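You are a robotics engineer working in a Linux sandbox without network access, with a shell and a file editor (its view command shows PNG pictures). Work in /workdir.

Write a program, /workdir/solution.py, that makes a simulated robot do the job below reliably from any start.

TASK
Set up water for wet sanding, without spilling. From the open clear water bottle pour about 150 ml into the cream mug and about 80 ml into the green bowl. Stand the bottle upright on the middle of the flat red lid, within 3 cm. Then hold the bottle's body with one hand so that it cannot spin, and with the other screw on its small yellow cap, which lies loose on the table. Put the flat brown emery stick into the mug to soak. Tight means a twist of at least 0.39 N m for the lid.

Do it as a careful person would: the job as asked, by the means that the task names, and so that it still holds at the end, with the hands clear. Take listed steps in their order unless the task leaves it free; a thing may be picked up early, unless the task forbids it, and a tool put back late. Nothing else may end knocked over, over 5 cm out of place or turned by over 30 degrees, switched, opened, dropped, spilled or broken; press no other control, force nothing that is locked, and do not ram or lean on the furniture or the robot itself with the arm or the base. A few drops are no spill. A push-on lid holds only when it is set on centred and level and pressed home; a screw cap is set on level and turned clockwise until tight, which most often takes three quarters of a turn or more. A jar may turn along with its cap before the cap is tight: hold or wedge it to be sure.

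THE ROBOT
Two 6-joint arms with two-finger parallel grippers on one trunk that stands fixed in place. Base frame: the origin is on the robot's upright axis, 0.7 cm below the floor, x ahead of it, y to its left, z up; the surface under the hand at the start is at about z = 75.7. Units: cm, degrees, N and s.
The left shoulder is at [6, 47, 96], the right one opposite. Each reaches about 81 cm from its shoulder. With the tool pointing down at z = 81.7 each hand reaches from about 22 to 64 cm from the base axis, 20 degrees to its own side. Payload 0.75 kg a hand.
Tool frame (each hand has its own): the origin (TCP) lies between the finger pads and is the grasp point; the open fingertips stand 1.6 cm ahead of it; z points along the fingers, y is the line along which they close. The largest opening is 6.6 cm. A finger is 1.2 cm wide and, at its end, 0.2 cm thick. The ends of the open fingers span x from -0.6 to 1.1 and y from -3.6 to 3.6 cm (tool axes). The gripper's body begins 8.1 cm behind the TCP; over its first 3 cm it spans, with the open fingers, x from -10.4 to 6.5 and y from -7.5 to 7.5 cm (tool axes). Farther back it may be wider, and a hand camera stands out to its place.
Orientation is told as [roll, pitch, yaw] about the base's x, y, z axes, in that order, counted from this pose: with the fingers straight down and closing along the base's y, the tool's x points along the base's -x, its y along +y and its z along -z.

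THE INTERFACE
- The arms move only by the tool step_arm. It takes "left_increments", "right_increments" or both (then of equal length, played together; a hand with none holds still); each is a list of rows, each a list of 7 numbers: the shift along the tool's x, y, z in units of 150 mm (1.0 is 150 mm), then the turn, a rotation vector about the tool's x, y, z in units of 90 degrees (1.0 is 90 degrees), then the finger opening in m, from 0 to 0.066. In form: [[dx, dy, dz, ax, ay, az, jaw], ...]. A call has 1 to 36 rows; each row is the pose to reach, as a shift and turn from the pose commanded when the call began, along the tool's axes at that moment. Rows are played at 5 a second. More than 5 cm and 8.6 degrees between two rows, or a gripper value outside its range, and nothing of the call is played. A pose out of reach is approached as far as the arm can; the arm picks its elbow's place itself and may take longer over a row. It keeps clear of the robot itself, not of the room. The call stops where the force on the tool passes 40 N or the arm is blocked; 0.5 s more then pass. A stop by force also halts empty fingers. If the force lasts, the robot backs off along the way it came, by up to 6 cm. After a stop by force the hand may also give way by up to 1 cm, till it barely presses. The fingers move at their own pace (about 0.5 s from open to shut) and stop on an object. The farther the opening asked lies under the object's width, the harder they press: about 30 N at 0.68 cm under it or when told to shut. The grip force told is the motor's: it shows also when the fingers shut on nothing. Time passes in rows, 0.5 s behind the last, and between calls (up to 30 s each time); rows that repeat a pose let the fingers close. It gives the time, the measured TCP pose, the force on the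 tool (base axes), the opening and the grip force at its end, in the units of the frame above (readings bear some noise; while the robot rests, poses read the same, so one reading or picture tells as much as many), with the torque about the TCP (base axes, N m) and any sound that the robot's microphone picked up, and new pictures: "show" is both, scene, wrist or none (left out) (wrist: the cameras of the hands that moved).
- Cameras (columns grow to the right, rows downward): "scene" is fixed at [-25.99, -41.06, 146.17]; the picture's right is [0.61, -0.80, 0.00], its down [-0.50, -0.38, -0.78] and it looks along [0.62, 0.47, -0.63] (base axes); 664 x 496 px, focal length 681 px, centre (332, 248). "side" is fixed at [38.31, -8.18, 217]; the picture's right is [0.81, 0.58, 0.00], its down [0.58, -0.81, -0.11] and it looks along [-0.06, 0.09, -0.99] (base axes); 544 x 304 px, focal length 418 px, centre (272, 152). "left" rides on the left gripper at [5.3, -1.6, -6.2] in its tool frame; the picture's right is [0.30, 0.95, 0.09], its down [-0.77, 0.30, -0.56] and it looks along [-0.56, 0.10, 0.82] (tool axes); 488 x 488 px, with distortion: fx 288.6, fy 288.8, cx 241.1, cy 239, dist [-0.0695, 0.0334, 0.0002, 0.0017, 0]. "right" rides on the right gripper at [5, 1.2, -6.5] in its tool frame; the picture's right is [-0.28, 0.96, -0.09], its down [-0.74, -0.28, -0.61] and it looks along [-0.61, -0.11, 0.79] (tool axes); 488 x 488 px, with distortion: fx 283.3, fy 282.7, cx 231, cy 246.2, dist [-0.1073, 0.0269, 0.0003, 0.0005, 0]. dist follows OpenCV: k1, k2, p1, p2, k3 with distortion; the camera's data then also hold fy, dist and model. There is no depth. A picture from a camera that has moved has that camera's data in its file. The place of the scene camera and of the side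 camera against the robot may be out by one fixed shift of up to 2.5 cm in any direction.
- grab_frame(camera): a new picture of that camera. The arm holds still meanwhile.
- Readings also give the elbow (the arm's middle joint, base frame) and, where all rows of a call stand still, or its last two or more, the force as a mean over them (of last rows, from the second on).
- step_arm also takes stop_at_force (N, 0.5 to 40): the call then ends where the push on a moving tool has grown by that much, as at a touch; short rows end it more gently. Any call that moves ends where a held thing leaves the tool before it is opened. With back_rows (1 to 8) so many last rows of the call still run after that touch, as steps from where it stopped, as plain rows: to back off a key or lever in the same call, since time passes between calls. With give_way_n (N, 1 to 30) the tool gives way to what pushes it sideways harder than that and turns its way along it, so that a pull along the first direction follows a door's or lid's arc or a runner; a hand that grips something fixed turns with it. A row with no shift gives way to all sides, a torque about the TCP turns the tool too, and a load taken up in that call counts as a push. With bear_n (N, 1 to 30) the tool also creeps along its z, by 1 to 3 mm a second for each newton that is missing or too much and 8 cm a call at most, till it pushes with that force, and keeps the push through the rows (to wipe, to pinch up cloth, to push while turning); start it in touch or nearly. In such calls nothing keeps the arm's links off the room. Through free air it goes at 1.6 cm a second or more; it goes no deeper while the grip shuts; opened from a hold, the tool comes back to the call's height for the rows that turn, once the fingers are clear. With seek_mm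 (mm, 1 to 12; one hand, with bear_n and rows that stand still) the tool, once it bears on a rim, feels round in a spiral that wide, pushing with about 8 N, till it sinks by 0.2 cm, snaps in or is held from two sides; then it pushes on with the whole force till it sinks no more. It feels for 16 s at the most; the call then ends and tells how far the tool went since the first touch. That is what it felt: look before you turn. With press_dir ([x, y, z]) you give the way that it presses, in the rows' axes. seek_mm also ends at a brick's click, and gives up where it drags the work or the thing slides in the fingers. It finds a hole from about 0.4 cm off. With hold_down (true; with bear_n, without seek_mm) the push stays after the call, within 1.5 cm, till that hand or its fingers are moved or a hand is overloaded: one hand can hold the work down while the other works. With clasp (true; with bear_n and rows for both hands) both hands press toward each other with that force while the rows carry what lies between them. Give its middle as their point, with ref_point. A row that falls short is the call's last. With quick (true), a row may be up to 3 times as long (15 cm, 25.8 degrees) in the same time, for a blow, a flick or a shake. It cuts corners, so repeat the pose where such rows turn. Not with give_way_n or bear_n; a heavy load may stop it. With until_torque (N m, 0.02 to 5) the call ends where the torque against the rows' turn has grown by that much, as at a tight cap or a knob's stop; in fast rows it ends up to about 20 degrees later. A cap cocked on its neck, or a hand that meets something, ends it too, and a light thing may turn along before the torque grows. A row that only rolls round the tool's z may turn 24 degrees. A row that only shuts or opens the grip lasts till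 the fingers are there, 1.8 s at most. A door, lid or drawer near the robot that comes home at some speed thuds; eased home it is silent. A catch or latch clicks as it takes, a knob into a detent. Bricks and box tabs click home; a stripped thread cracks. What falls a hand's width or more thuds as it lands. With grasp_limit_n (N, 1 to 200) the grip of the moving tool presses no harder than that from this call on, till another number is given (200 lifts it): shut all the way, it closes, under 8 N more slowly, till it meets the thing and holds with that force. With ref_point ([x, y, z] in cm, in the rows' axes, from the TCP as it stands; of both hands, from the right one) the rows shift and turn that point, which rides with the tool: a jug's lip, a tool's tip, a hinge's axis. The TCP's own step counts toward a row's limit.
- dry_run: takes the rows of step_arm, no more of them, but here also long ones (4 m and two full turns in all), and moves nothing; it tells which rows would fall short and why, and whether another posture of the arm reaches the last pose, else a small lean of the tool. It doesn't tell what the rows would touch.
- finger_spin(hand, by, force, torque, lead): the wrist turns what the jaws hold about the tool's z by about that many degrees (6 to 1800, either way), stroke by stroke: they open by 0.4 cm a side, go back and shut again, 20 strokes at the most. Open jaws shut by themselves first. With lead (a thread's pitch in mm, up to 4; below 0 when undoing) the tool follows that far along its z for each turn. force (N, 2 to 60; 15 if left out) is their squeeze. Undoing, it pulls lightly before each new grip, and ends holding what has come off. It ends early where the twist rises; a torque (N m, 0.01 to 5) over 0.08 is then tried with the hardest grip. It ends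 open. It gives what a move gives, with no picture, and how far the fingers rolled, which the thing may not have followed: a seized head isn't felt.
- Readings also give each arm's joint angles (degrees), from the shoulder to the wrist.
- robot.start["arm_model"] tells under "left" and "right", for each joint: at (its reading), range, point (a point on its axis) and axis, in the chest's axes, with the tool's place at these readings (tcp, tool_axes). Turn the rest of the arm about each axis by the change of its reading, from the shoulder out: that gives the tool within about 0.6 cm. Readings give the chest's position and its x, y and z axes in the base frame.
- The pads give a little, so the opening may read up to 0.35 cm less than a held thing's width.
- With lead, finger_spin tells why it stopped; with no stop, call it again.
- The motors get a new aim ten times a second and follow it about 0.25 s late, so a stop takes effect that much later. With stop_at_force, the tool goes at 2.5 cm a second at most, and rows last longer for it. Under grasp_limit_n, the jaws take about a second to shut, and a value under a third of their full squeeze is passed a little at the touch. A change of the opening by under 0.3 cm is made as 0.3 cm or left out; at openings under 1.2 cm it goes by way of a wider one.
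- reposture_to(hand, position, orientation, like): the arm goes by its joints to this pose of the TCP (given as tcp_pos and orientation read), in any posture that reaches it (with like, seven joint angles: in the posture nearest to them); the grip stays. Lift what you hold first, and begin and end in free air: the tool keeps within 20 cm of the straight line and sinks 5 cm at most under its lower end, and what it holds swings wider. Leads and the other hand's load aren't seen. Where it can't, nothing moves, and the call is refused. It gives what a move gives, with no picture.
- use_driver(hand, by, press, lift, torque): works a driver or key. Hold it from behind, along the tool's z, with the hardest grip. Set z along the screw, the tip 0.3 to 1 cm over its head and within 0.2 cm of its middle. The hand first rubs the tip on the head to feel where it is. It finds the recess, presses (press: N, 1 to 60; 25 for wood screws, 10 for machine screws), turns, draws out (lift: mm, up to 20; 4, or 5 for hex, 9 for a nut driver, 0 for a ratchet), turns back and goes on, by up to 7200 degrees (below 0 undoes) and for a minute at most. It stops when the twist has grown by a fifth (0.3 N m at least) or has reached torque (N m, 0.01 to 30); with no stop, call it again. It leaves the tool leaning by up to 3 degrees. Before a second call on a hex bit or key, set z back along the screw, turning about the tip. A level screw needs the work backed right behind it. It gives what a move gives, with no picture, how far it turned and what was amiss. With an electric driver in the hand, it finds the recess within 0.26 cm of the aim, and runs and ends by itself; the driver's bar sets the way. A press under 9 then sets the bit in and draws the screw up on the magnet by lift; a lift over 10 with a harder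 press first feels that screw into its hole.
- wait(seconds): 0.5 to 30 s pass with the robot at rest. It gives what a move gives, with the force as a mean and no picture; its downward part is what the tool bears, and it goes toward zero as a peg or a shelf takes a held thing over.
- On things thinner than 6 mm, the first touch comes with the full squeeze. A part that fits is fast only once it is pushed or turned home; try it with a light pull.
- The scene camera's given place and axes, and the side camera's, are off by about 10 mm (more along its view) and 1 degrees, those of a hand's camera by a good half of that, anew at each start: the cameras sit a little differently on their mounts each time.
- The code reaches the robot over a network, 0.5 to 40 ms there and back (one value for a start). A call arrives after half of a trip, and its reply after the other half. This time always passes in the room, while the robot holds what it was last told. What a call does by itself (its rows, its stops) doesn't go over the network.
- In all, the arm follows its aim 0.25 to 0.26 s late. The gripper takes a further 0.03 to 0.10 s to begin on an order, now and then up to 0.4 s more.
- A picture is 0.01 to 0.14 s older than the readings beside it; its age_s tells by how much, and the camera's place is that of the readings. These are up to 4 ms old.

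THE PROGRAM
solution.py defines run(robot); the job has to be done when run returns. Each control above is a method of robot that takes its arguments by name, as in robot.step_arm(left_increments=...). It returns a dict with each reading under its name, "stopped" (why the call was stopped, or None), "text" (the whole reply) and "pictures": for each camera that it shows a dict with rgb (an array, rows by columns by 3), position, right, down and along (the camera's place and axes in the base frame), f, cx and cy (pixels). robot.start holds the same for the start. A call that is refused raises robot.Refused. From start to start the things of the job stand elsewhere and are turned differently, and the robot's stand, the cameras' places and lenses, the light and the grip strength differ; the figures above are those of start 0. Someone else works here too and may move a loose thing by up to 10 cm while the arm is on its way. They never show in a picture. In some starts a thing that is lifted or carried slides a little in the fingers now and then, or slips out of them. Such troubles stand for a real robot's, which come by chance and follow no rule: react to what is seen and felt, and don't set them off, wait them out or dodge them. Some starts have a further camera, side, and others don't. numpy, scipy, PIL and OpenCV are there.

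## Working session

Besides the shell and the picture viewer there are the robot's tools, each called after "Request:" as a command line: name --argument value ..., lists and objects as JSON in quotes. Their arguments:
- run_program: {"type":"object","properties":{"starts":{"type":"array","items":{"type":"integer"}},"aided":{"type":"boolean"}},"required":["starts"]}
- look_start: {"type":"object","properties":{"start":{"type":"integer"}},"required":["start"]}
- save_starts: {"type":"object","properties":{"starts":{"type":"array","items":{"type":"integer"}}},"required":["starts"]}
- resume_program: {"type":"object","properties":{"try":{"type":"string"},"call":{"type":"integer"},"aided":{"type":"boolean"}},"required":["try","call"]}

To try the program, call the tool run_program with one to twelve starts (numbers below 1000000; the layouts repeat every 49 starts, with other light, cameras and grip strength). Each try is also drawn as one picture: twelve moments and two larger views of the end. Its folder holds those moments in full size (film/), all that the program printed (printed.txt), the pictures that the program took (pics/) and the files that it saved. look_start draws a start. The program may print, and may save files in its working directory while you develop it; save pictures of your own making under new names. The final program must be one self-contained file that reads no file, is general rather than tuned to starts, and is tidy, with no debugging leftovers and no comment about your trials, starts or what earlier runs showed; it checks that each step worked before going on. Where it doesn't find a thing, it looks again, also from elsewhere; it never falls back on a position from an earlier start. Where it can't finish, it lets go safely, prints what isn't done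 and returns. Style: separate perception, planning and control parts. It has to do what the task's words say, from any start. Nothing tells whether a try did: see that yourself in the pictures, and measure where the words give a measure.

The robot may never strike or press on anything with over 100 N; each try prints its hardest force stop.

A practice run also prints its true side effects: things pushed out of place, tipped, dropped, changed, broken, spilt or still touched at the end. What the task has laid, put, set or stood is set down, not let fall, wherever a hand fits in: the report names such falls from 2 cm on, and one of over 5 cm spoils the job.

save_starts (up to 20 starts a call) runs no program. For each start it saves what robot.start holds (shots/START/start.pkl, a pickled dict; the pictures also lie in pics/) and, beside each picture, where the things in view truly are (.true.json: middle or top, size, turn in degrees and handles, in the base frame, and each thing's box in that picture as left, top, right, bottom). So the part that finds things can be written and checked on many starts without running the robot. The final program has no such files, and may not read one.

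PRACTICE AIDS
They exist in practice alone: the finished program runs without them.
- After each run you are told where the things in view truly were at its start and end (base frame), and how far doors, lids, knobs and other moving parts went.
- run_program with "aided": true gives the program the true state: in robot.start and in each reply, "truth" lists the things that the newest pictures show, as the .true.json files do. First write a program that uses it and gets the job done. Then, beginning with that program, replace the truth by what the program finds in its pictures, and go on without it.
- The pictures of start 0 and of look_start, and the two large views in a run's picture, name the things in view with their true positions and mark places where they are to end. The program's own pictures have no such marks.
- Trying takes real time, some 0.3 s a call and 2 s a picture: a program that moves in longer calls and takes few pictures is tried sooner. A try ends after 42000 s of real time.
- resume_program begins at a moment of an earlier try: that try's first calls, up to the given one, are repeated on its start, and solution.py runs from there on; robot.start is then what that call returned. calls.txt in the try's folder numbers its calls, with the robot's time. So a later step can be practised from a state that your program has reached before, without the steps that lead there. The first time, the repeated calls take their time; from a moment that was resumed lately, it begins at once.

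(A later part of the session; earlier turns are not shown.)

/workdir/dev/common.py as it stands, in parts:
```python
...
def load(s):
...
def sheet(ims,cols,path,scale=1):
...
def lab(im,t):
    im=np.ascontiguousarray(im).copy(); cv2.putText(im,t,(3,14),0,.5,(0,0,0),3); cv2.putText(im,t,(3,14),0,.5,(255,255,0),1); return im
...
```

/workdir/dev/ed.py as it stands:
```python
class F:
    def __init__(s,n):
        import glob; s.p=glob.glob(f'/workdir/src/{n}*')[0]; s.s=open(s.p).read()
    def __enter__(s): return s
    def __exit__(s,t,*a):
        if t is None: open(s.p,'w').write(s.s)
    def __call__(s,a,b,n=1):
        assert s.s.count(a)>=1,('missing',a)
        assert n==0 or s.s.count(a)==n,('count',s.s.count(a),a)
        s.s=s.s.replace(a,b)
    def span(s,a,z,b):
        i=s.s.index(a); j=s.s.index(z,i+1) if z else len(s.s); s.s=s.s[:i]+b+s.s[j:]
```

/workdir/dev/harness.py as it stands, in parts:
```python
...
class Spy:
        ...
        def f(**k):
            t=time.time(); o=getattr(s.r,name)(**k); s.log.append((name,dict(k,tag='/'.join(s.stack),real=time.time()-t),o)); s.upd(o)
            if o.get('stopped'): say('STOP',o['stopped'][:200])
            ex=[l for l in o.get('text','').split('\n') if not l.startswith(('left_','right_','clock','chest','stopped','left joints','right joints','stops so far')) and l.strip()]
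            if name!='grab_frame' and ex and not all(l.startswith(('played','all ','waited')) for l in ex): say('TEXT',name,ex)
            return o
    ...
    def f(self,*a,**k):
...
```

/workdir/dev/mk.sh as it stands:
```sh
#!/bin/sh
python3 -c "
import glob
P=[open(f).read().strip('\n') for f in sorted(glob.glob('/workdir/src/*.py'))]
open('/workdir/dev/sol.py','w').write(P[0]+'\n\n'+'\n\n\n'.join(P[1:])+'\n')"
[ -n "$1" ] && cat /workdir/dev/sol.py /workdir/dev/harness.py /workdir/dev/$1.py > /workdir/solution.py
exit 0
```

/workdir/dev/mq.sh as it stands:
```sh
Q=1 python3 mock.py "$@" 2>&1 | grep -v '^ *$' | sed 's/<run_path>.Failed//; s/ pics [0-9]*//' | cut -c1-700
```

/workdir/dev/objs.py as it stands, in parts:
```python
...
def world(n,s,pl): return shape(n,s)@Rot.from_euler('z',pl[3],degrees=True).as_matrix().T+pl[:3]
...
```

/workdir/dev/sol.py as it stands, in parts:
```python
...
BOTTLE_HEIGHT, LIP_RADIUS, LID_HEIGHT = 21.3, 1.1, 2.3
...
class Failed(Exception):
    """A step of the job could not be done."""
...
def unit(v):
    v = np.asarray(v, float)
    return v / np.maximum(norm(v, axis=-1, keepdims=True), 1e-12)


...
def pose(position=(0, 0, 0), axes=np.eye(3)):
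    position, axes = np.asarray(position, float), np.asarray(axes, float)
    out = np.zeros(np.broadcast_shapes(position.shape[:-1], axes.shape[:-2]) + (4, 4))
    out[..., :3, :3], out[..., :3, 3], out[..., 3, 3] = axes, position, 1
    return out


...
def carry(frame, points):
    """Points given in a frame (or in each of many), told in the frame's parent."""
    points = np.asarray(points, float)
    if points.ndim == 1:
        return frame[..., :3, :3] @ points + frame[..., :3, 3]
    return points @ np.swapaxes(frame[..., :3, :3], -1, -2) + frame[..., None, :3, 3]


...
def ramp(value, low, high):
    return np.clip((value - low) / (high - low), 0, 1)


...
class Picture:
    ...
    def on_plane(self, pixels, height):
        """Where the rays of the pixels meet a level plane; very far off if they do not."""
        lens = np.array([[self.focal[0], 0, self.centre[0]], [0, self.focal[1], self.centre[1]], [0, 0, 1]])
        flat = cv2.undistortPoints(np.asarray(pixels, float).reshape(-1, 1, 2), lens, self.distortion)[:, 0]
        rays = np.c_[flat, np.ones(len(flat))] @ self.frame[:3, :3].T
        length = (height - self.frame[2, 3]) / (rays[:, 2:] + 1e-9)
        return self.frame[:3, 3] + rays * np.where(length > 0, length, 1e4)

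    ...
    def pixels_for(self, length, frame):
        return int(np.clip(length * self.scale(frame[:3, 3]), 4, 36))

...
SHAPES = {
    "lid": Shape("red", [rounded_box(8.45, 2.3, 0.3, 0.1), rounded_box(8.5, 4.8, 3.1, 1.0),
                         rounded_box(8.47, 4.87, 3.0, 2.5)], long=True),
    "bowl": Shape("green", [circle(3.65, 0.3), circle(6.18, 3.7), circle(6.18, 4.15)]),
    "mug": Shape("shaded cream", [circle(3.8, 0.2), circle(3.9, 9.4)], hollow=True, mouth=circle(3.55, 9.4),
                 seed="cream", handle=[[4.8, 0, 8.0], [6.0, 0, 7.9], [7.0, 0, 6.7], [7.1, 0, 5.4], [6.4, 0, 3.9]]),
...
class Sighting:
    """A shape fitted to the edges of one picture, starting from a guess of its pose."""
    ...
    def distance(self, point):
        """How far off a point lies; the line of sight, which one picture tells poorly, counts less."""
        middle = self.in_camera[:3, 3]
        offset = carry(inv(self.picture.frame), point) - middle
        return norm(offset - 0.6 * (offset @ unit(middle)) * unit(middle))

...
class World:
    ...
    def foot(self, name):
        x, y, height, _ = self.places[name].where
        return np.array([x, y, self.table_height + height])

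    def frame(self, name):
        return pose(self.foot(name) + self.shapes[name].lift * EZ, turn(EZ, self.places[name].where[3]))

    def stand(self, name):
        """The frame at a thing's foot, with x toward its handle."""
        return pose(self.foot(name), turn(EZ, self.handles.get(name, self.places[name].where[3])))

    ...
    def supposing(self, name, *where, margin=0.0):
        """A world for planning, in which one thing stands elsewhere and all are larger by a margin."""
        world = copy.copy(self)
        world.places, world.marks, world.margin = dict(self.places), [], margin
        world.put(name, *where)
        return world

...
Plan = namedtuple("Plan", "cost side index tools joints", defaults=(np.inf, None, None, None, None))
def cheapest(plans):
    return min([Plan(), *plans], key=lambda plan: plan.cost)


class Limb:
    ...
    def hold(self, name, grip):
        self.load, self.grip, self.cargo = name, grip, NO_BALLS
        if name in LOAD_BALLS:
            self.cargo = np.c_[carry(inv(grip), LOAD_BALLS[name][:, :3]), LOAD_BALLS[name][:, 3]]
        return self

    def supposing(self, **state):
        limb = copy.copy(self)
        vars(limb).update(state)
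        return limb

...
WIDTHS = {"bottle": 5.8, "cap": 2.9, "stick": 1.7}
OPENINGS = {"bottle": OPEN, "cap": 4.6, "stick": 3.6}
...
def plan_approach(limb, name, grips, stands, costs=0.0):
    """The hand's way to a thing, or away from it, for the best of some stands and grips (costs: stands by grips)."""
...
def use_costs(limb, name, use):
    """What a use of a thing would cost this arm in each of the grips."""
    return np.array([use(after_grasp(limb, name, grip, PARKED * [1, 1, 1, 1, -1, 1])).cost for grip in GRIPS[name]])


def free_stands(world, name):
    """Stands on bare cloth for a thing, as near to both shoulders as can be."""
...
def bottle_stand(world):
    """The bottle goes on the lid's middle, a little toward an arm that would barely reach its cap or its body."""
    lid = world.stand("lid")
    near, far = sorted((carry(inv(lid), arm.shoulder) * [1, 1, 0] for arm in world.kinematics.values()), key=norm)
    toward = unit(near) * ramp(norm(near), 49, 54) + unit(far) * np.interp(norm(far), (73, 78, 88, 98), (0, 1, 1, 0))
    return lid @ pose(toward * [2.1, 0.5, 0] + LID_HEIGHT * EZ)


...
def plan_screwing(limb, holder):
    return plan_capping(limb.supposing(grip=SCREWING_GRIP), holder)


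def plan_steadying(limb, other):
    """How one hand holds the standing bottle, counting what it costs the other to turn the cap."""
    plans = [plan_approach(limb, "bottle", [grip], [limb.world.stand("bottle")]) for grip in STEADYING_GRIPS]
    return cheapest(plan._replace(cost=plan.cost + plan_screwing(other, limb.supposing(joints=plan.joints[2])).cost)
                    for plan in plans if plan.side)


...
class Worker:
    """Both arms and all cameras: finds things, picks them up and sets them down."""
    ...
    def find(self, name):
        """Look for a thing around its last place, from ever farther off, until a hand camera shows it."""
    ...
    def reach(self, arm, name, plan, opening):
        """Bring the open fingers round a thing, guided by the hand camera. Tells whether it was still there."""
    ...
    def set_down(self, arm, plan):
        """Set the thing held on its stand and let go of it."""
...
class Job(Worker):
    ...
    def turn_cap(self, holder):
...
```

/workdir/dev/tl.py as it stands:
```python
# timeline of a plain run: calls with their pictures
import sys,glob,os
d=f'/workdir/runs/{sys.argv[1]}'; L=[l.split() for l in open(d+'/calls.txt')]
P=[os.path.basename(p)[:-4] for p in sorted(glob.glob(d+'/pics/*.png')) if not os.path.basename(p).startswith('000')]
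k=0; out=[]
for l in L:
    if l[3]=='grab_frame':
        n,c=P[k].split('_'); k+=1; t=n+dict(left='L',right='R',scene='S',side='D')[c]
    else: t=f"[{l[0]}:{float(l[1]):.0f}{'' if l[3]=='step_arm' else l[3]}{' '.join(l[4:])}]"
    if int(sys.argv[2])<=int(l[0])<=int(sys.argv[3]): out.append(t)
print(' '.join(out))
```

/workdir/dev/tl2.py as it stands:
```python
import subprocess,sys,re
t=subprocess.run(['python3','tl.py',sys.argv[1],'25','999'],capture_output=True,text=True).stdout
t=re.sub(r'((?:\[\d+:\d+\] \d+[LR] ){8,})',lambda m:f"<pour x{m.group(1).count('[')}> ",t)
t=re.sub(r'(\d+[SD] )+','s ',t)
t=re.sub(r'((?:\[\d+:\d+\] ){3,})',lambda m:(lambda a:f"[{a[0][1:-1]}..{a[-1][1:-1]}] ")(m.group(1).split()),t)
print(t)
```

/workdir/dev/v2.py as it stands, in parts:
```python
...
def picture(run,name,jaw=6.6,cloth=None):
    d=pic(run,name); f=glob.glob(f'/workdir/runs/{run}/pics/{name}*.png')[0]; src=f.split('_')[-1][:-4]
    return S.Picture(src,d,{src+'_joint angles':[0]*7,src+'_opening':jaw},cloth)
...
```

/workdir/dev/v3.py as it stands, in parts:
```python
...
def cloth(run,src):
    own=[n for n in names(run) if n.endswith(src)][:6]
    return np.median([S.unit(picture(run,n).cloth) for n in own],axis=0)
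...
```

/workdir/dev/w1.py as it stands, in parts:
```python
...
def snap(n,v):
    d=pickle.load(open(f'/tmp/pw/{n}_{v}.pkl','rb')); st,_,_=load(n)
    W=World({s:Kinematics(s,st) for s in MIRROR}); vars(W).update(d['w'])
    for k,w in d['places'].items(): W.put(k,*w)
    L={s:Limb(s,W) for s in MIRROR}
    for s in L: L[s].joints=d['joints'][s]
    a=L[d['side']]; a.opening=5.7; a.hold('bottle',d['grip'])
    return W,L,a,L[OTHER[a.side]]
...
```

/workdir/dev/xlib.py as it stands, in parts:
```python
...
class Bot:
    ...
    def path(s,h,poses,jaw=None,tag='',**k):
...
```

```bash
cd /workdir/dev; cat v1.py v2.py | head -60; python3 - <<'EOF'
from common import *
d='/workdir/runs/034_start404/pics/'
ims=[lab(cv2.imread(d+n+'.png')[:,:,::-1],n) for n in ('390_left','395_left','399_left','403_left','414_left','418_left')]
sheet(ims,3,'/tmp/a.png',0.9)
EOF
```

```text
from common import *
import sys,os
def pic(run,name):
    f=glob.glob(f'/workdir/runs/{run}/pics/{name}*.png')[0]
    d=json.load(open(f[:-4]+'.json')); d['rgb']=cv2.imread(f)[:,:,::-1].copy(); return d
def crop(d,c,r,size=200):
    C=Cam(d); u=C.proj(np.array(c)); s=C.f[0]/np.linalg.norm(C.p-c)*r
    M=np.array([[size/2/s,0,size/2-u[0]*size/2/s],[0,size/2/s,size/2-u[1]*size/2/s]])
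    return cv2.warpAffine(d['rgb'],M,(size,size),flags=cv2.INTER_CUBIC)
if __name__=='__main__':
    run=sys.argv[1]; c=eval(sys.argv[2]); r=float(sys.argv[3]); ims=[]
    for n in sys.argv[4:]:
        d=pic(run,n); e=np.array(d['position'])-c
        print(n,round(np.linalg.norm(e)),round(np.degrees(np.arcsin(e[2]/np.linalg.norm(e)))),end=' | ')
        ims.append(lab(crop(d,c,r,210),n))
    sheet(ims,6,'/tmp/a.png')
# independent look at the final level: fit the mug in a close picture, draw volume rings on the far wall
from v1 import *
import sol as S
def picture(run,name,jaw=6.6,cloth=None):
    d=pic(run,name); f=glob.glob(f'/workdir/runs/{run}/pics/{name}*.png')[0]; src=f.split('_')[-1][:-4]
    return S.Picture(src,d,{src+'_joint angles':[0]*7,src+'_opening':jaw},cloth)
def fit(p,v,mid):
    sh=S.SHAPES[v]; best=None
    for dx in (0,-1.5,1.5):
      for dy in (0,-1.5,1.5):
        g=S.pose(np.array(mid)+[dx,dy,0]); s=S.Sighting(p,sh,g,p.pixels_for(2.5,g))
        if best is None or s.cover>best.cover: best=s
    return best
def level_of(v,ml):
    H=np.arange(0.3,9.4,.02); return np.interp(ml,[S.volume_below(v,h) for h in H],H)
def view(run,name,v,mid,size=420,mls=(100,150,200)):
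    p=picture(run,name); s=fit(p,v,mid); F=s.frame@S.pose(-S.SHAPES[v].lift*S.EZ)
    c=S.carry(F,np.array([0,0,{'mug':8,'bowl':3}[v]])); u=p.project(c); r=p.scale(c)*{'mug':6,'bowl':7.5}[v]
    M=np.array([[size/2/r,0,size/2-u[0]*size/2/r],[0,size/2/r,size/2-u[1]*size/2/r]])
    im=cv2.warpAffine(p.rgb,M,(size,size),flags=cv2.INTER_CUBIC); eye=S.carry(np.linalg.inv(F),p.frame[:3,3])
    for ml,col in zip(mls,((0,0,255),(255,0,0),(255,0,255))):
        h=level_of(v,ml); P=S.arc(np.interp(h,*S.INSIDES[v].T),h,70,12)@S.turn(S.EZ,-S.heading(eye))
        for q in p.project(S.carry(F,P)): cv2.circle(im,tuple(np.round(M@[*q,1]).astype(int)),1,col,-1)
    top=S.INSIDES[v][-1]
    for q in p.project(S.carry(F,S.circle(top[1],top[0],24))): cv2.circle(im,tuple(np.round(M@[*q,1]).astype(int)),1,(0,255,255),-1)
    return lab(im,f'{run[-3:]} {name} c{s.cover:.2f}')
if __name__=='__main__':
    run=sys.argv[1]; sheet([view(run,n,sys.argv[2],eval(sys.argv[3])) for n in sys.argv[4:]],3,'/tmp/a.png')
```

View /tmp/a.png

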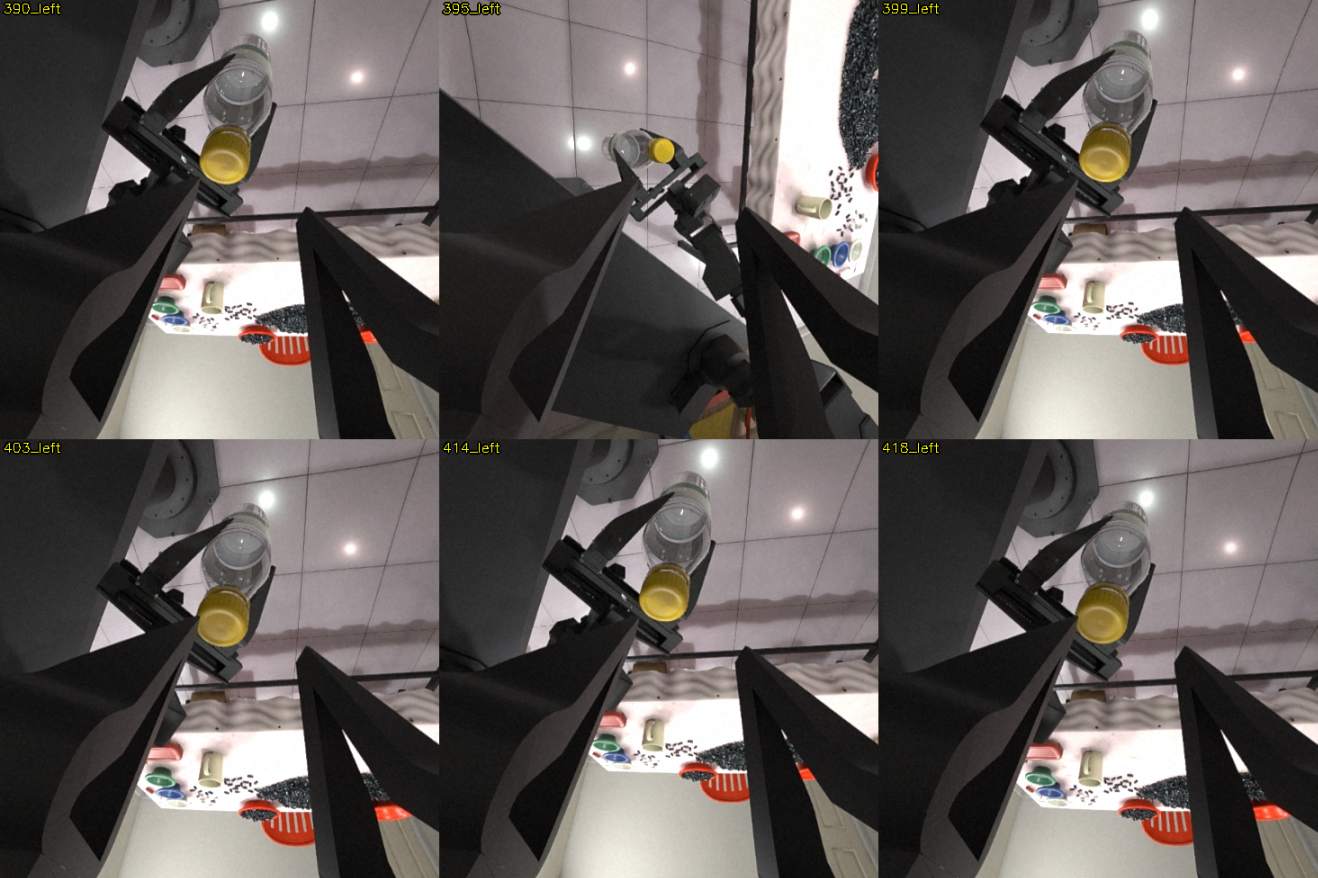

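```bash
cd /workdir/dev; python3 - <<'EOF'
from ed import F
with F('90') as f:
    f('''        try:
            self.turn_cap(holder.hold(None, None))
''','''        holder.hold(None, None)
        try:
            self.find("bottle")
            self.turn_cap(holder)
''')
    f('''        plan = plan_screwing(spinner, holder)
        if abs(holder.opening - WIDTHS["bottle"]) > 0.9 or not plan.side:
            raise Failed("the bottle is not held well")
        self.sure_of = "bottle"
        if not self.reach(spinner, "bottle", plan, OPENINGS["cap"]):
            raise Failed("the cap was not seen on the bottle")
''','''        for _ in range(3):
            plan = plan_screwing(spinner, holder)
            if abs(holder.opening - WIDTHS["bottle"]) > 0.9 or not plan.side:
                raise Failed("the bottle is not held well")
            self.sure_of = "bottle"
            if self.reach(spinner, "bottle", plan, OPENINGS["cap"]):
                break
        else:
            raise Failed("the cap was not seen on the bottle")
''')
with F('30') as f:
    f('''        self.expected, self.aloft = self.where.copy(), self.where[2] > LID_HEIGHT + 1
        self.likely_errors = [5, 5, 2 if self.aloft else 0.13 if where[2] > 0 else 0.03, 30 if SHAPES[name].long else 0.01]
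''','''        self.expected, self.aloft = self.where.copy(), where[2] > LID_HEIGHT + 1
        height_error = 2.0 if self.aloft else 0.13 if where[2] > 0 else 0.03
        self.likely_errors = [5, 5, height_error, 30 if SHAPES[name].long else 0.01]
''')
EOF
sh mk.sh; cat > w3.py <<'EOF'
from v2 import *
run='034_start404'
import v3
c=v3.cloth(run,'left'); rng=np.random.default_rng(0)
for n,px in (('395_left',(247,167)),('390_left',(250,175))):
    p=picture(run,n,4.6,c); sh=S.CAPPED_BOTTLE; best=None
    for z in np.arange(98,110,1.0):
        g=S.pose(p.on_plane(px,z)[0]); s=S.Sighting(p,sh,g,p.pixels_for(1.2,g))
        if best is None or s.cover>best.cover: best=s
    t=best.frame[:3,3]; print(n,t.round(1),round(best.cover,2),round(best.fit,2),'dist',S.norm(t-p.frame[:3,3]).round(1))
    for r in (1,2,3,4):
        E=[]
        for k in range(40):
            g=S.pose(t+S.unit(rng.normal(size=3))*r); s=S.Sighting(p,sh,g,p.pixels_for(4.2,g))
            E.append(S.norm(s.frame[:3,3]-t) if s.good and s.distance(g[:3,3])<4.2 else np.nan)
        E=np.array(E); print(' r',r,'found',np.isfinite(E).mean(),'err med/max',np.nanmedian(E).round(2),np.nanmax(E).round(2))
EOF
python3 w3.py
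```

```text
395_left [ 30.  12. 101.] 0.76 0.76 dist 29.2
 r 1 found 1.0 err med/max 0.44 0.94
 r 2 found 1.0 err med/max 0.97 1.96
 r 3 found 1.0 err med/max 0.87 2.99
 r 4 found 1.0 err med/max 1.46 3.63
390_left [30.4 10.8 99.7] 0.59 0.59 dist 15.6
 r 1 found 1.0 err med/max 0.57 1.14
 r 2 found 0.975 err med/max 0.75 1.91
 r 3 found 0.625 err med/max 1.4 2.4
 r 4 found 0.1 err med/max 2.18 2.24
```

```bash
cd /workdir/dev; cat > w4.py <<'EOF'
import glob,os,pickle,numpy as np
import sol as S
for f in sorted(glob.glob('/tmp/pours/*.pkl')):
    key=os.path.basename(f)[:-4]; v=key.split('-')[1]; P,foot=pickle.load(open(f,'rb'))
    F=S.pose(foot+S.SHAPES[v].lift*S.EZ); C=[]
    for p in P[::2]:
        s=S.Sighting(p,S.SHAPES[v],F,p.pixels_for(1.2,F)); C.append(s.cover); p.tints={}
    print(f'{key}:{C[0]:.2f}/{min(C):.2f}',end='  ')
EOF
python3 w4.py
```

```text
20_107-bowl-0:0.88/0.88  20_107-mug-0:0.87/0.86  20_108-bowl-0:0.85/0.85  20_108-mug-0:0.79/0.79  20_110-bowl-0:0.81/0.77  20_110-mug-0:0.71/0.71  20_115-bowl-0:1.00/0.98  20_115-mug-0:0.81/0.74  20_122-bowl-0:1.00/1.00  20_122-mug-0:0.78/0.62  20_144-bowl-0:0.98/0.98  20_144-mug-0:0.58/0.58  20_149-bowl-0:0.98/0.94  20_149-mug-0:0.73/0.70  20_152-bowl-0:0.96/0.92  20_152-mug-0:0.69/0.69  20_153-bowl-0:1.00/1.00  20_153-mug-0:0.83/0.79  20_158-bowl-0:0.94/0.94  20_158-mug-0:0.81/0.79  20_168-bowl-0:1.00/0.98  20_168-mug-0:0.73/0.73  30_159-bowl-0:0.77/0.77  30_159-mug-0:0.65/0.65  30_192-bowl-0:0.96/0.96  30_192-mug-0:0.72/0.72  30_193-bowl-0:0.90/0.90  30_193-mug-0:0.82/0.79  30_201-bowl-0:0.96/0.92  30_201-mug-0:0.78/0.75  30_202-bowl-0:0.96/0.96  30_202-mug-0:0.77/0.71  30_207-bowl-0:0.94/0.94  30_207-mug-0:0.63/0.60  30_217-bowl-0:1.00/1.00  30_217-mug-0:0.66/0.66  30_219-bowl-0:0.96/0.96  30_219-mug-0:0.79/0.76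  31_294-bowl-0:0.96/0.96  31_294-mug-0:0.73/0.73  31_295-bowl-0:1.00/1.00  31_295-mug-0:0.74/0.70  31_297-bowl-0:0.92/0.92  31_297-mug-0:0.63/0.63  31_298-bowl-0:1.00/0.98  31_298-mug-0:0.83/0.74  31_301-bowl-0:1.00/1.00  31_301-mug-0:0.87/0.83  31_307-bowl-0:0.98/0.98  31_307-mug-0:0.61/0.61  31_308-bowl-0:0.96/0.96  31_308-mug-0:0.81/0.81  31_309-bowl-0:0.98/0.96  31_309-mug-0:0.80/0.73  31_310-bowl-0:1.00/1.00  31_310-mug-0:0.61/0.59  31_312-bowl-0:0.94/0.94  31_312-mug-0:0.81/0.80  31_314-bowl-0:1.00/1.00  31_314-mug-0:0.80/0.79  31_316-bowl-0:1.00/1.00  31_316-mug-0:0.87/0.83  32_319-bowl-1:0.92/0.77  32_319-mug-0:0.49/0.40  32_320-bowl-1:0.96/0.85  32_320-mug-0:0.74/0.38  32_321-bowl-1:1.00/0.92  32_321-mug-0:0.47/0.30  32_322-bowl-1:0.94/0.85  32_322-mug-0:0.82/0.50  32_323-bowl-1:1.00/0.90  32_323-mug-0:0.46/0.34  32_324-bowl-1:0.98/0.88  32_324-mug-0:0.87/0.79  32_325-bowl-1:1.00/0.88  32_325-mug-0:0.65/0.49  32_326-bowl-1:0.50/0.50  32_326-mug-0:0.49/0.37  32_327-bowl-1:1.00/0.88  32_327-mug-0:0.77/0.59  32_328-bowl-1:1.00/0.79  32_328-mug-0:0.39/0.34  32_329-bowl-1:1.00/0.90  32_329-mug-0:0.41/0.28  32_330-bowl-1:0.98/0.90  32_330-mug-0:0.47/0.44  33_306-bowl-1:0.71/0.56  33_306-mug-0:0.67/0.59  33_331-bowl-1:1.00/0.81  33_331-mug-0:0.74/0.33  33_332-bowl-3:0.94/0.85  33_332-mug-0:0.77/0.60  33_332-mug-1:0.79/0.63  33_332-mug-2:0.67/0.57  33_333-bowl-1:0.40/0.40  33_333-mug-0:0.51/0.33  33_334-bowl-1:0.96/0.81  33_334-mug-0:0.50/0.36  33_335-bowl-1:0.98/0.85  33_335-mug-0:0.60/0.52  33_336-bowl-1:1.00/0.79  33_336-mug-0:0.71/0.50  33_337-bowl-1:0.98/0.90  33_337-mug-0:0.76/0.56  33_338-bowl-1:0.88/0.81  33_338-mug-0:0.79/0.64  33_339-bowl-1:1.00/0.90  33_339-mug-0:0.69/0.34  33_341-bowl-1:0.94/0.79  33_341-mug-0:0.77/0.59  33_342-bowl-1:0.96/0.71  33_342-mug-0:0.32/0.27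  
```

```bash
cd /workdir/dev; SOL=/workdir/dev/sol.py sh mq.sh '[12,24,17,19,10,38,0,43]'
```

```text
REACH left [ 59.  40.  53. 140.   2.  -6.] [ 61.  43.  51.  22.  -0. 119.] stand_bottle/bring/locate/find/travel/glide/play
12 sim 477 cpu 25 ml 148/78/0 lid 0.3 tight,reach,soak 
 24:518/151/80 17:516/152/80 19:413/148/79 10:418/150/78 38:418/147/81 0:480/150/81 43:492/151/79 
```

```bash
cd /workdir/dev; SOL=/workdir/dev/sol.py sh mq.sh '[n for n in range(1,26) if n not in (12,24,17,19,10)]'
```

```text
1:511/149/81 2:488/149/77 3:496/150/79 4:516/151/80 5:463/152/78 6:476/150/81 7:419/151/80 8:491/153/80 9:522/150/82 11:489/151/81 13:455/151/82 14:449/151/80 15:512/149/80 16:512/153/78 18:488/151/81 20:516/153/79 21:509/151/80 22:479/149/80 23:442/151/81 25:462/149/79 
```

```bash
cd /workdir/dev; SOL=/workdir/dev/sol.py sh mq.sh '[n for n in range(26,49) if n not in (38,43)]'
```

```text
26:522/150/80 27:420/151/80 28:479/149/81 29:509/150/79 30:425/152/80 31:473/149/81 32:462/151/79 33:478/150/79 34:492/151/79 35:464/150/79 36:492/152/81 37:492/152/79 39:471/149/81 40:466/152/82 41:441/149/81 42:470/152/81 44:475/149/80 REACH right [ 22. -20. 122. -29.   5. 122.] [ 24. -18. 123.  86.  -0.   2.] bring/take/pick_up/reach/travel/glide/play
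45 sim 515 cpu 35 ml 152/79/0 lid 0.5 reach,tight,soak 
 46:511/150/79 47:449/152/82 48:477/149/82 
```

```bash
cd /workdir/dev; cat > /tmp/tail3.py <<'EOF'

_ps=Job.screw_cap
def sc(self):
    hold = cheapest(plan_steadying(arm, arm.other) for arm in self.arms.values())
    extra=''
    if hold.side:
        h=self.arms[hold.side]; p=plan_screwing(h.other,h.supposing(joints=hold.joints[2])); extra=f'elbow hold {hold.joints[:,2].min():.0f} spin {p.joints[:,2].min():.0f}'
    open('/tmp/sc.txt','a').write(f"{self.link.robot.n} off {norm((self.world.foot('bottle')-self.world.foot('lid'))[:2]):.1f} hold {hold.side} {hold.cost:.1f} {extra}\n")
    _ps(self)
Job.screw_cap=sc
EOF
rm -f /tmp/sc.txt; for o in 2.1 1.7; do sed "s/toward \* \[2.1, 0.5, 0\]/toward * [$o, 0.5, 0]/" sol.py | cat - /tmp/tail3.py > /tmp/s3.py; SOL=/tmp/s3.py sh mq.sh '[10,38,19,27]'; echo; done; cat /tmp/sc.txt
```

```text
10:418/150/78 38:418/147/81 19:413/148/79 27:420/151/80 

10:419/150/78 38:418/147/81 19:413/148/79 27:417/151/80 

38 off 1.1 hold right 7.1 elbow hold 56 spin 88
10 off 1.6 hold right 7.4 elbow hold 54 spin 67
19 off 0.2 hold right 6.4 elbow hold 63 spin 56
27 off 0.2 hold left 5.6 elbow hold 97 spin 57
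38 off 0.8 hold right 7.5 elbow hold 54 spin 88
10 off 1.3 hold right 7.8 elbow hold 52 spin 68
19 off 0.2 hold right 6.4 elbow hold 63 spin 57
27 off 0.2 hold left 5.6 elbow hold 97 spin 57
```

```bash
cd /workdir/dev; cat > w5.py <<'EOF'
from w1 import *
for n in range(49):
    W,L,a,o=snap(n,'mug'); lid=W.stand('lid')
    near,far=sorted(norm(carry(inv(lid),k.shoulder)[:2]) for k in W.kinematics.values())
    off=norm((bottle_stand(W)-lid)[:2,3])
    if off>0.2: print(n,round(near),round(far),round(off,1),end=' | ')
EOF
python3 w5.py
```

```text
4 51 55 0.7 | 7 50 54 0.5 | 9 50 53 0.4 | 10 46 78 1.7 | 11 53 54 1.3 | 13 50 56 0.4 | 14 51 53 0.7 | 16 53 55 1.4 | 17 53 54 1.7 | 18 51 54 0.8 | 19 50 74 0.3 | 21 52 54 1.3 | 22 55 58 0.8 | 36 50 55 0.5 | 38 39 77 1.5 | 39 50 56 0.5 | 
```

```bash
cd /workdir/dev; python3 - <<'EOF'
from ed import F
with F('60') as f:
    f('''    toward = unit(near) * ramp(norm(near), 49, 54) + unit(far) * np.interp(norm(far), (73, 78, 88, 98), (0, 1, 1, 0))
''','''    toward = unit(near) * ramp(norm(near), 49, 54)
    toward += unit(far) * np.interp(norm(far), (73, 78, 88, 98), (0, 0.7, 0.7, 0))
''')
EOF
sh mk.sh; awk 'length>120' sol.py; python3 -m pyflakes sol.py 2>&1 | head; SOL=/workdir/dev/sol.py sh mq.sh '[10,38]'; SOL=/workdir/dev/sol.py sh mq.sh '[0,3,12,24,7,30,33,41]' 1; cp sol.py /workdir/solution.py; cp sol.py sol035.py
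```

```text
python3.13: No module named pyflakes
10:423/150/78 38:418/147/81 
0 sim 536 cpu 32 ml 150/81/0 lid 0.4 moved mug@49,slip bottle,moved mug@199,moved bowl@298,slip cap,fall cap 4,tight,slip stick,fall stick 4,soak 
3 sim 509 cpu 31 ml 152/80/0 lid 0.4 moved stick@58,slip bottle,moved stick@302,tight,moved mug@438,slip stick,fall stick 3,soak 
12 sim 509 cpu 31 ml 147/79/0 lid 0.3 moved bowl@58,slip bottle,tight,moved mug@416,slip stick,fall stick 5,moved bowl@474,soak 
24 sim 567 cpu 40 ml 150/81/0 lid 0.3 slip bottle,moved stick@279,slip cap,fall cap 4,moved mug@352,tight,slip stick,fall stick 6,soak 
7 sim 507 cpu 36 ml 150/80/0 lid 0.4 slip bottle,moved mug@399,tight,slip stick,fall stick 4,moved mug@458 ['Not done: put the stick into(the stick could not be taken in a way that serves)']
30 sim 437 cpu 28 ml 152/81/0 lid 0.3 slip bottle,moved mug@282,moved bowl@320,tight,soak 
33 sim 515 cpu 36 ml 151/81/0 lid 0.5 moved mug@56,slip bottle,moved bowl@197,tight,slip stick,fall stick 4,soak 
41 sim 450 cpu 29 ml 150/81/0 lid 0.4 moved cap@198,moved bowl@214,moved bowl@239,tight,soak 
```

```bash
cd /workdir/dev; cat > /tmp/tail4.py <<'EOF'

_tk=Worker.take
def tk(self,name,use):
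    try: return _tk(self,name,use)
    except Failed:
        open('/tmp/sc.txt','a').write(f"{name} { {k:m.where.round(0).tolist() for k,m in self.world.places.items()} } loads {[a.load for a in self.arms.values()]} stands {len(free_stands(self.world,name))} uses {[use_costs(a,name,use).min().round(1) for a in self.arms.values()]} true { {k:T[:2,3].round().tolist() for k,T in self.link.robot.T.items()} }\n"); raise
Worker.take=tk
EOF
rm -f /tmp/sc.txt; cat sol.py /tmp/tail4.py > /tmp/s3.py; SOL=/tmp/s3.py sh mq.sh '[7]' 1; cat /tmp/sc.txt | head -2
```

```text
7 sim 507 cpu 39 ml 150/80/0 lid 0.4 slip bottle,moved mug@399,tight,slip stick,fall stick 4,moved mug@458 ['Not done: put the stick into(the stick could not be taken in a way that serves)']
stick {'lid': [28.0, -2.0, 0.0, 95.0], 'bowl': [46.0, -8.0, 0.0, 0.0], 'mug': [44.0, 20.0, 0.0, -0.0], 'bottle': [28.0, -2.0, 2.0, -0.0], 'stick': [32.0, -19.0, 0.0, 134.0]} loads [None, 'stick'] stands 100 uses [np.float64(0.9), np.float64(1.7)] true {'bottle': [28.0, -2.0], 'mug': [44.0, 20.0], 'bowl': [46.0, -8.0], 'lid': [28.0, -2.0], 'stick': [32.0, -19.0], 'cap': [28.0, -2.0]}
stick {'lid': [28.0, -2.0, 0.0, 95.0], 'bowl': [46.0, -8.0, 0.0, 0.0], 'mug': [45.0, 29.0, 0.0, -0.0], 'bottle': [28.0, -2.0, 2.0, -0.0], 'stick': [32.0, -19.0, 0.0, -46.0]} loads [None, 'stick'] stands 158 uses [np.float64(0.9), np.float64(inf)] true {'bottle': [28.0, -2.0], 'mug': [45.0, 29.0], 'bowl': [46.0, -8.0], 'lid': [28.0, -2.0], 'stick': [44.0, 18.0], 'cap': [28.0, -2.0]}
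```

```bash
cd /workdir/dev; cat > /tmp/tail4.py <<'EOF'

def _log(*a): open('/tmp/sc.txt','a').write(' '.join(map(str,a))+'\n')
def _wrap(cls,n):
    f=getattr(cls,n)
    def g(self,*a,**k):
        t=self.link.robot.clock
        try:
            r=f(self,*a,**k); _log(f'{t:.0f}',n,[x if isinstance(x,str) else (x.side,round(x.cost,1),x.index) if isinstance(x,Plan) else '' for x in a],[a.load for a in self.arms.values()],self.world.places['stick'].where.round()); return r
        except Failed as e: _log(f'{t:.0f}',n,'FAILED',e); raise
    setattr(cls,n,g)
for n in 'take pick_up set_down find recover'.split(): _wrap(Worker,n)
EOF
rm -f /tmp/sc.txt; cat sol.py /tmp/tail4.py > /tmp/s3.py; SOL=/tmp/s3.py sh mq.sh '[7]' 1; tail -32 /tmp/sc.txt
```

```text
7 sim 507 cpu 36 ml 150/80/0 lid 0.4 slip bottle,moved mug@399,tight,slip stick,fall stick 4,moved mug@458 ['Not done: put the stick into(the stick could not be taken in a way that serves)']
75 pick_up ['bottle', ('left', np.float64(4.0), 1)] ['bottle', None] [ 32. -19.   0. 134.]
75 take ['bottle', ''] ['bottle', None] [ 32. -19.   0. 134.]
103 find ['mug'] ['bottle', None] [ 32. -19.   0. 134.]
108 take ['bottle', ''] ['bottle', None] [ 32. -19.   0. 134.]
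115 find ['mug'] ['bottle', None] [ 32. -19.   0. 134.]
177 set_down ['', ('left', np.float64(3.1), np.int64(32))] [None, None] [ 32. -19.   0. 134.]
201 pick_up ['bottle', ('right', np.float64(2.8), 0)] [None, 'bottle'] [ 32. -19.   0. 134.]
177 take ['bottle', ''] [None, 'bottle'] [ 32. -19.   0. 134.]
230 find ['bowl'] [None, 'bottle'] [ 32. -19.   0. 134.]
274 take ['bottle', ''] [None, 'bottle'] [ 32. -19.   0. 134.]
283 find ['lid'] [None, 'bottle'] [ 32. -19.   0. 134.]
287 set_down ['', ('right', np.float64(0.3), np.int64(2))] [None, None] [ 32. -19.   0. 134.]
305 pick_up ['cap', ('left', np.float64(5.7), 4)] ['cap', None] [ 32. -19.   0. 134.]
305 take ['cap', ''] ['cap', None] [ 32. -19.   0. 134.]
430 pick_up FAILED the held thing left the tool; the commanded pose is now the measured one
430 take FAILED the held thing left the tool; the commanded pose is now the measured one
451 find ['stick'] [None, None] [ 32. -19.  -0. -46.]
448 recover [] [None, None] [ 32. -19.  -0. -46.]
453 pick_up ['stick', ('right', np.float64(6.6), 3)] [None, 'stick'] [ 32. -19.   0. -46.]
453 take ['stick', ''] [None, 'stick'] [ 32. -19.   0. -46.]
477 find ['mug'] [None, 'stick'] [ 32. -19.   0. -46.]
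481 take FAILED the stick could not be taken in a way that serves
481 recover [] [None, 'stick'] [ 32. -19.   0. -46.]
481 take FAILED the stick could not be taken in a way that serves
481 recover [] [None, 'stick'] [ 32. -19.   0. -46.]
481 take FAILED the stick could not be taken in a way that serves
481 recover [] [None, 'stick'] [ 32. -19.   0. -46.]
481 take FAILED the stick could not be taken in a way that serves
481 recover [] [None, 'stick'] [ 32. -19.   0. -46.]
481 set_down ['', ('right', np.float64(4.0), np.int64(131))] [None, None] [ 31. -21.   0. -60.]
```

```bash
cd /workdir/dev; python3 - <<'EOF'
from ed import F
with F('80') as f:
    f('''                    plan = relay(arms, name, use, free_stands(self.world, name))(holder)
''','''                    plan = relay(arms, name, use, free_stands(self.world, name))(holder)
                if not (plan.side or direct.side):
                    plan = plan_putting_aside(holder)
''')
    f('''                if arm.load:
                    stands = [self.world.stand(arm.load), *free_stands(self.world, arm.load)]
                    plan = plan_approach(arm, arm.load, [arm.grip], stands)
                    if plan.side:
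                        self.set_down(arm, plan)
''','''                plan = plan_putting_aside(arm) if arm.load else Plan()
                if plan.side:
                    self.set_down(arm, plan)
''')
with F('60') as f:
    f('''def relay(''','''def plan_putting_aside(limb):
    stands = [limb.world.stand(limb.load), *free_stands(limb.world, limb.load)]
    return plan_approach(limb, limb.load, [limb.grip], stands)


def relay(''')
EOF
sh mk.sh; rm -f /tmp/sc.txt; cat sol.py /tmp/tail4.py > /tmp/s3.py; SOL=/tmp/s3.py sh mq.sh '[7]' 1; tail -12 /tmp/sc.txt;  SOL=/workdir/dev/sol.py sh mq.sh '[1,2,4,5,8,9,10,11,13,14,15,16,17,19,21,22]' 2
```

```text
7 sim 602 cpu 37 ml 150/80/0 lid 0.4 slip bottle,moved mug@399,tight,slip stick,fall stick 4,moved mug@458,soak,moved bowl@593 
430 take FAILED the held thing left the tool; the commanded pose is now the measured one
451 find ['stick'] [None, None] [ 32. -19.  -0. -46.]
448 recover [] [None, None] [ 32. -19.  -0. -46.]
453 pick_up ['stick', ('right', np.float64(6.6), 3)] [None, 'stick'] [ 32. -19.   0. -46.]
453 take ['stick', ''] [None, 'stick'] [ 32. -19.   0. -46.]
477 find ['mug'] [None, 'stick'] [ 32. -19.   0. -46.]
481 set_down ['', ('right', np.float64(4.0), np.int64(131))] [None, None] [ 31. -21.   0. -60.]
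503 pick_up ['stick', ('right', np.float64(17.0), 23)] [None, 'stick'] [ 31. -21.  -0. -60.]
518 set_down ['', ('right', np.float64(11.3), np.int64(15))] [None, None] [40.  7.  0. 90.]
536 pick_up ['stick', ('left', np.float64(5.8), 4)] ['stick', None] [40.  7.  0. 90.]
481 take ['stick', ''] ['stick', None] [40.  7.  0. 90.]
561 find ['mug'] ['stick', None] [40.  7.  0. 90.]
1 sim 532 cpu 36 ml 151/82/0 lid 0.5 slip bottle,moved cap@196,tight,slip stick,fall stick 3,soak 
2 sim 530 cpu 32 ml 152/81/0 lid 0.4 moved stick@61,moved mug@309,tight,slip stick,fall stick 5,soak 
4 sim 510 cpu 32 ml 149/80/0 lid 0.2 moved bowl@73,moved stick@192,moved cap@215,moved stick@279,slip bottle,moved mug@301,moved cap@304,moved stick@364,tight,moved mug@449,slip stick,fall stick 3,soak 
5 sim 496 cpu 28 ml 151/81/0 lid 0.3 moved cap@41,moved bowl@62,moved mug@183,slip bottle,moved cap@281,slip cap,fall cap 5,tight,moved bowl@433,soak 
8 sim 482 cpu 27 ml 151/80/0 lid 0.2 moved stick@50,moved mug@60,slip bottle,moved bowl@191,moved stick@311,moved stick@342,moved bowl@374,tight,soak 
9 sim 555 cpu 32 ml 149/81/0 lid 0.5 moved mug@268,slip bottle,slip cap,fall cap 4,tight,moved bowl@531,moved bowl@531,soak 
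10 sim 436 cpu 27 ml 151/78/0 lid 1.3 slip bottle,tight,soak 
11 sim 448 cpu 29 ml 149/79/0 lid 1.2 moved stick@50,moved mug@66,slip cap,fall cap 5,tight,moved bowl@391,slip stick,fall stick 4,soak 
13 sim 485 cpu 28 ml 153/79/0 lid 0.4 moved bowl@67,slip bottle,moved stick@236,moved bowl@371,tight,soak 
14 sim 483 cpu 29 ml 149/80/0 lid 0.4 slip cap,fall cap 4,tight,slip stick,fall stick 3,moved bowl@461,soak 
15 sim 504 cpu 34 ml 149/78/0 lid 0.1 slip cap,fall cap 6,slip bottle,moved mug@222,tight,moved mug@432,soak 
16 sim 543 cpu 36 ml 149/81/0 lid 1.2 slip bottle,moved bottle@187,moved mug@369,tight,soak 
 REACH right [ 18. -11. 101. 129.  -2.  30.] [ 20.  -7.  99.  10.  -0. 147.] pour/bring/locate/find/travel/glide/play
17 sim 531 cpu 35 ml 152/78/0 lid 1.7 moved bowl@52,slip bottle,moved bowl@174,moved stick@310,tight,slip stick,fall stick 3,soak 
19 sim 547 cpu 34 ml 151/79/0 lid 0.3 slip bottle,reach,slip cap,fall cap 4,tight,soak 
21 sim 551 cpu 37 ml 148/82/0 lid 1.0 slip bottle,moved mug@172,moved mug@382,tight,slip stick,fall stick 4,soak 
22 sim 477 cpu 31 ml 148/79/0 lid 0.6 moved mug@50,slip bottle,tight,soak,moved bowl@471 
```

```bash
cd /workdir/dev; awk 'length>120' sol.py; cp sol.py /workdir/solution.py; cp sol.py sol035.py
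```

```text
(no output)
```

Request:
run_program --starts '[367,404]'

```text
start 367: the program ran to its end; ended at 614 s after 418 calls; force stops 0; side effects: none; picture: runs/035_start367/film.png
truly, at the start (base frame, cm): water bottle middle [41.7, 13.2, 84.8], turned 76.0 degrees; mug middle [29.5, 31.0, 78.9], turned 16.0 degrees; bowl middle [45.0, -13.6, 76.4], turned 81.0 degrees; lid middle [27.9, -3.6, 76.0], turned 94.0 degrees; emery stick middle [32.7, -22.3, 74.7], turned 4.0 degrees; lid middle [28.9, 7.9, 74.8], turned 113.0 degrees; cord lock button middle [52.0, 13.1, 74.7], slid to -0.0 (shut 0.0, open 0.4); springless cord lock middle [49.7, 27.0, 74.7], turned 65.0 degrees; cord lock middle [52.9, 13.9, 74.7], turned 41.0 degrees; blocked cord lock middle [52.4, 22.7, 74.7], turned -137.0 degrees; blocked cord lock middle [53.4, 17.3, 74.7], turned 150.0 degrees; cord lock middle [54.0, 20.2, 74.7], turned -122.0 degrees; bowl middle [62.1, -8.3, 76.4], turned 91.0 degrees
truly, at the end (base frame, cm): water bottle middle [27.5, -3.0, 87.1], turned 153.0 degrees; mug middle [29.5, 31.0, 78.9], turned 16.0 degrees; bowl middle [45.0, -13.6, 76.4], turned 81.0 degrees; lid middle [28.1, -3.6, 76.0], turned 94.0 degrees; emery stick middle [27.9, 32.1, 81.8], turned -88.0 degrees; lid middle [27.5, -3.0, 97.5], turned -152.0 degrees
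truly, parts that move: cord lock button slides from 0 (shut) to 4 (open) mm: -0 at the start, -0 to -0 on the way, -0 at the end
Done: about 153 ml in the mug and 84 ml in the bowl.

start 404: the program ran to its end; ended at 593 s after 483 calls; force stops 0; side effects: none; picture: runs/035_start404/film.png
truly, at the start (base frame, cm): water bottle middle [64.3, -58.0, 86.6], turned -139.0 degrees; mug middle [64.5, -48.1, 80.7], turned 136.0 degrees; bowl middle [57.7, -74.8, 78.2], turned -146.0 degrees; lid middle [48.3, -57.5, 77.8], turned 46.0 degrees; emery stick middle [44.1, -77.1, 76.4], turned 51.0 degrees; lid middle [56.8, -50.3, 76.6], turned 56.0 degrees
truly, at the end (base frame, cm): water bottle middle [48.3, -57.5, 88.9], turned 106.0 degrees; mug middle [64.5, -48.1, 80.7], turned 136.0 degrees; bowl middle [57.7, -74.8, 78.2], turned -146.0 degrees; lid middle [48.4, -57.5, 77.8], turned 46.0 degrees; emery stick middle [67.0, -50.2, 83.6], turned 146.0 degrees; lid middle [48.3, -57.5, 99.3], turned 62.0 degrees
truly, parts that move: cord lock button slides from 0 (shut) to 4 (open) mm: -0 at the start, -0 to -0 on the way, -0 at the end
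Done: about 155 ml in the mug and 84 ml in the bowl.
```

```bash
cd /workdir/dev; python3 tl2.py 035_start367; python3 tl2.py 035_start404; cat ends.py
```

```text
[25:82] s [28:96] [29:101] 042L s [33:104] 046L [35:105..43:125] 059L s [47:134] 065R s [51:139] [52:140] 070R 071R 072R 073R 074R [58:142] <pour x40> [139:184] [140:187wait] 164R 165R 166R [144:198..153:231] 180R s [157:234] 184R [159:235..163:250] 191R s [167:257] 195L s [171:260] [172:262] 200L 201L 202L 203L 204L [178:265] <pour x29> [237:296] [238:298wait] 268L 269L 270L [242:303] [243:310] 274R s [247:315] 278L s [251:319..257:333] 289R s [261:337..264:347] 296L s [268:350] 300L [270:352..274:363] 306L s [278:367] [279:370] 311L 312R [282:371] [283:374] 315L 316R [286:376..288:379] 320L 321R [291:383..293:388] 326L s [297:391] 330L [299:392..305:408] 338R s [309:410] 342R [311:411..344:471] 379L s [348:476..350:484] 385R s [354:486] 389R [356:488..371:532] 407L s [375:535] 411L [377:536..384:551] 420L s [388:553] [389:555] 425L s [393:558] 429L [395:560..399:573] 435L s [403:578] [404:583] 440R s [408:590..414:604] 450L [416:610] 452L [418:614]

s [27:72] [28:77] 038R s [32:79] 042R [34:81..46:114] 062R s [50:117] 066R [52:119..56:131] 074R s [64:137] 082L s [68:141] [69:143] 087L 088L 089L 090L 091L [75:145] <pour x35> [146:180] [147:183wait] 170L 171L 172L [151:189] [152:195] 176R s [168:202] [169:203] 193L 194L 195L 196L 197L [175:205] <pour x46> [268:250] [269:253wait] 297L 298L 299L [273:259] [274:264] 303R s [282:272] 311L s [286:278..292:292] 322R s [296:294] [297:297] 327R s [301:300] 331R [303:301..309:316] 340R s [313:322] [314:324] 345L 346R [317:326] [318:329] 349L 350R [321:331] [322:334] 354L 355R [325:336] [326:338] 358L 359R [329:340..331:344] 363L 364R [334:349..336:354] 369R s [340:357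] 373R [342:358..349:382] 383L s [353:383] [354:389] 388L s [358:391] 392L [360:393..395:459] 432R s [403:466] 440L s [407:472..413:487] 450R s [417:489] [418:498] 455R s [422:500] 459R [424:502..432:518] 469R s [436:520] [437:522] 474R s [441:524] 478R [443:527] [444:529] 481R s [448:532] 485R s [452:535] 489R [454:536..461:554] 498R s [469:561] 506L s [473:567..479:581] 516R [481:588] 518R [483:593]

import sys,glob,cv2,numpy as np
from common import sheet,lab
ims=[]
for d in sorted(glob.glob(f'/workdir/runs/{sys.argv[1]}_*')):
    im=cv2.imread(sorted(glob.glob(d+'/film/*'))[-1])[:,:,::-1]; h,w=im.shape[:2]
    ims.append(lab(cv2.resize(im[int(h*.33):int(h*.95),int(w*.1):int(w*.9)],(380,220),interpolation=cv2.INTER_AREA),d.split('start')[-1]))
sheet(ims,4,'/tmp/a.png')
```

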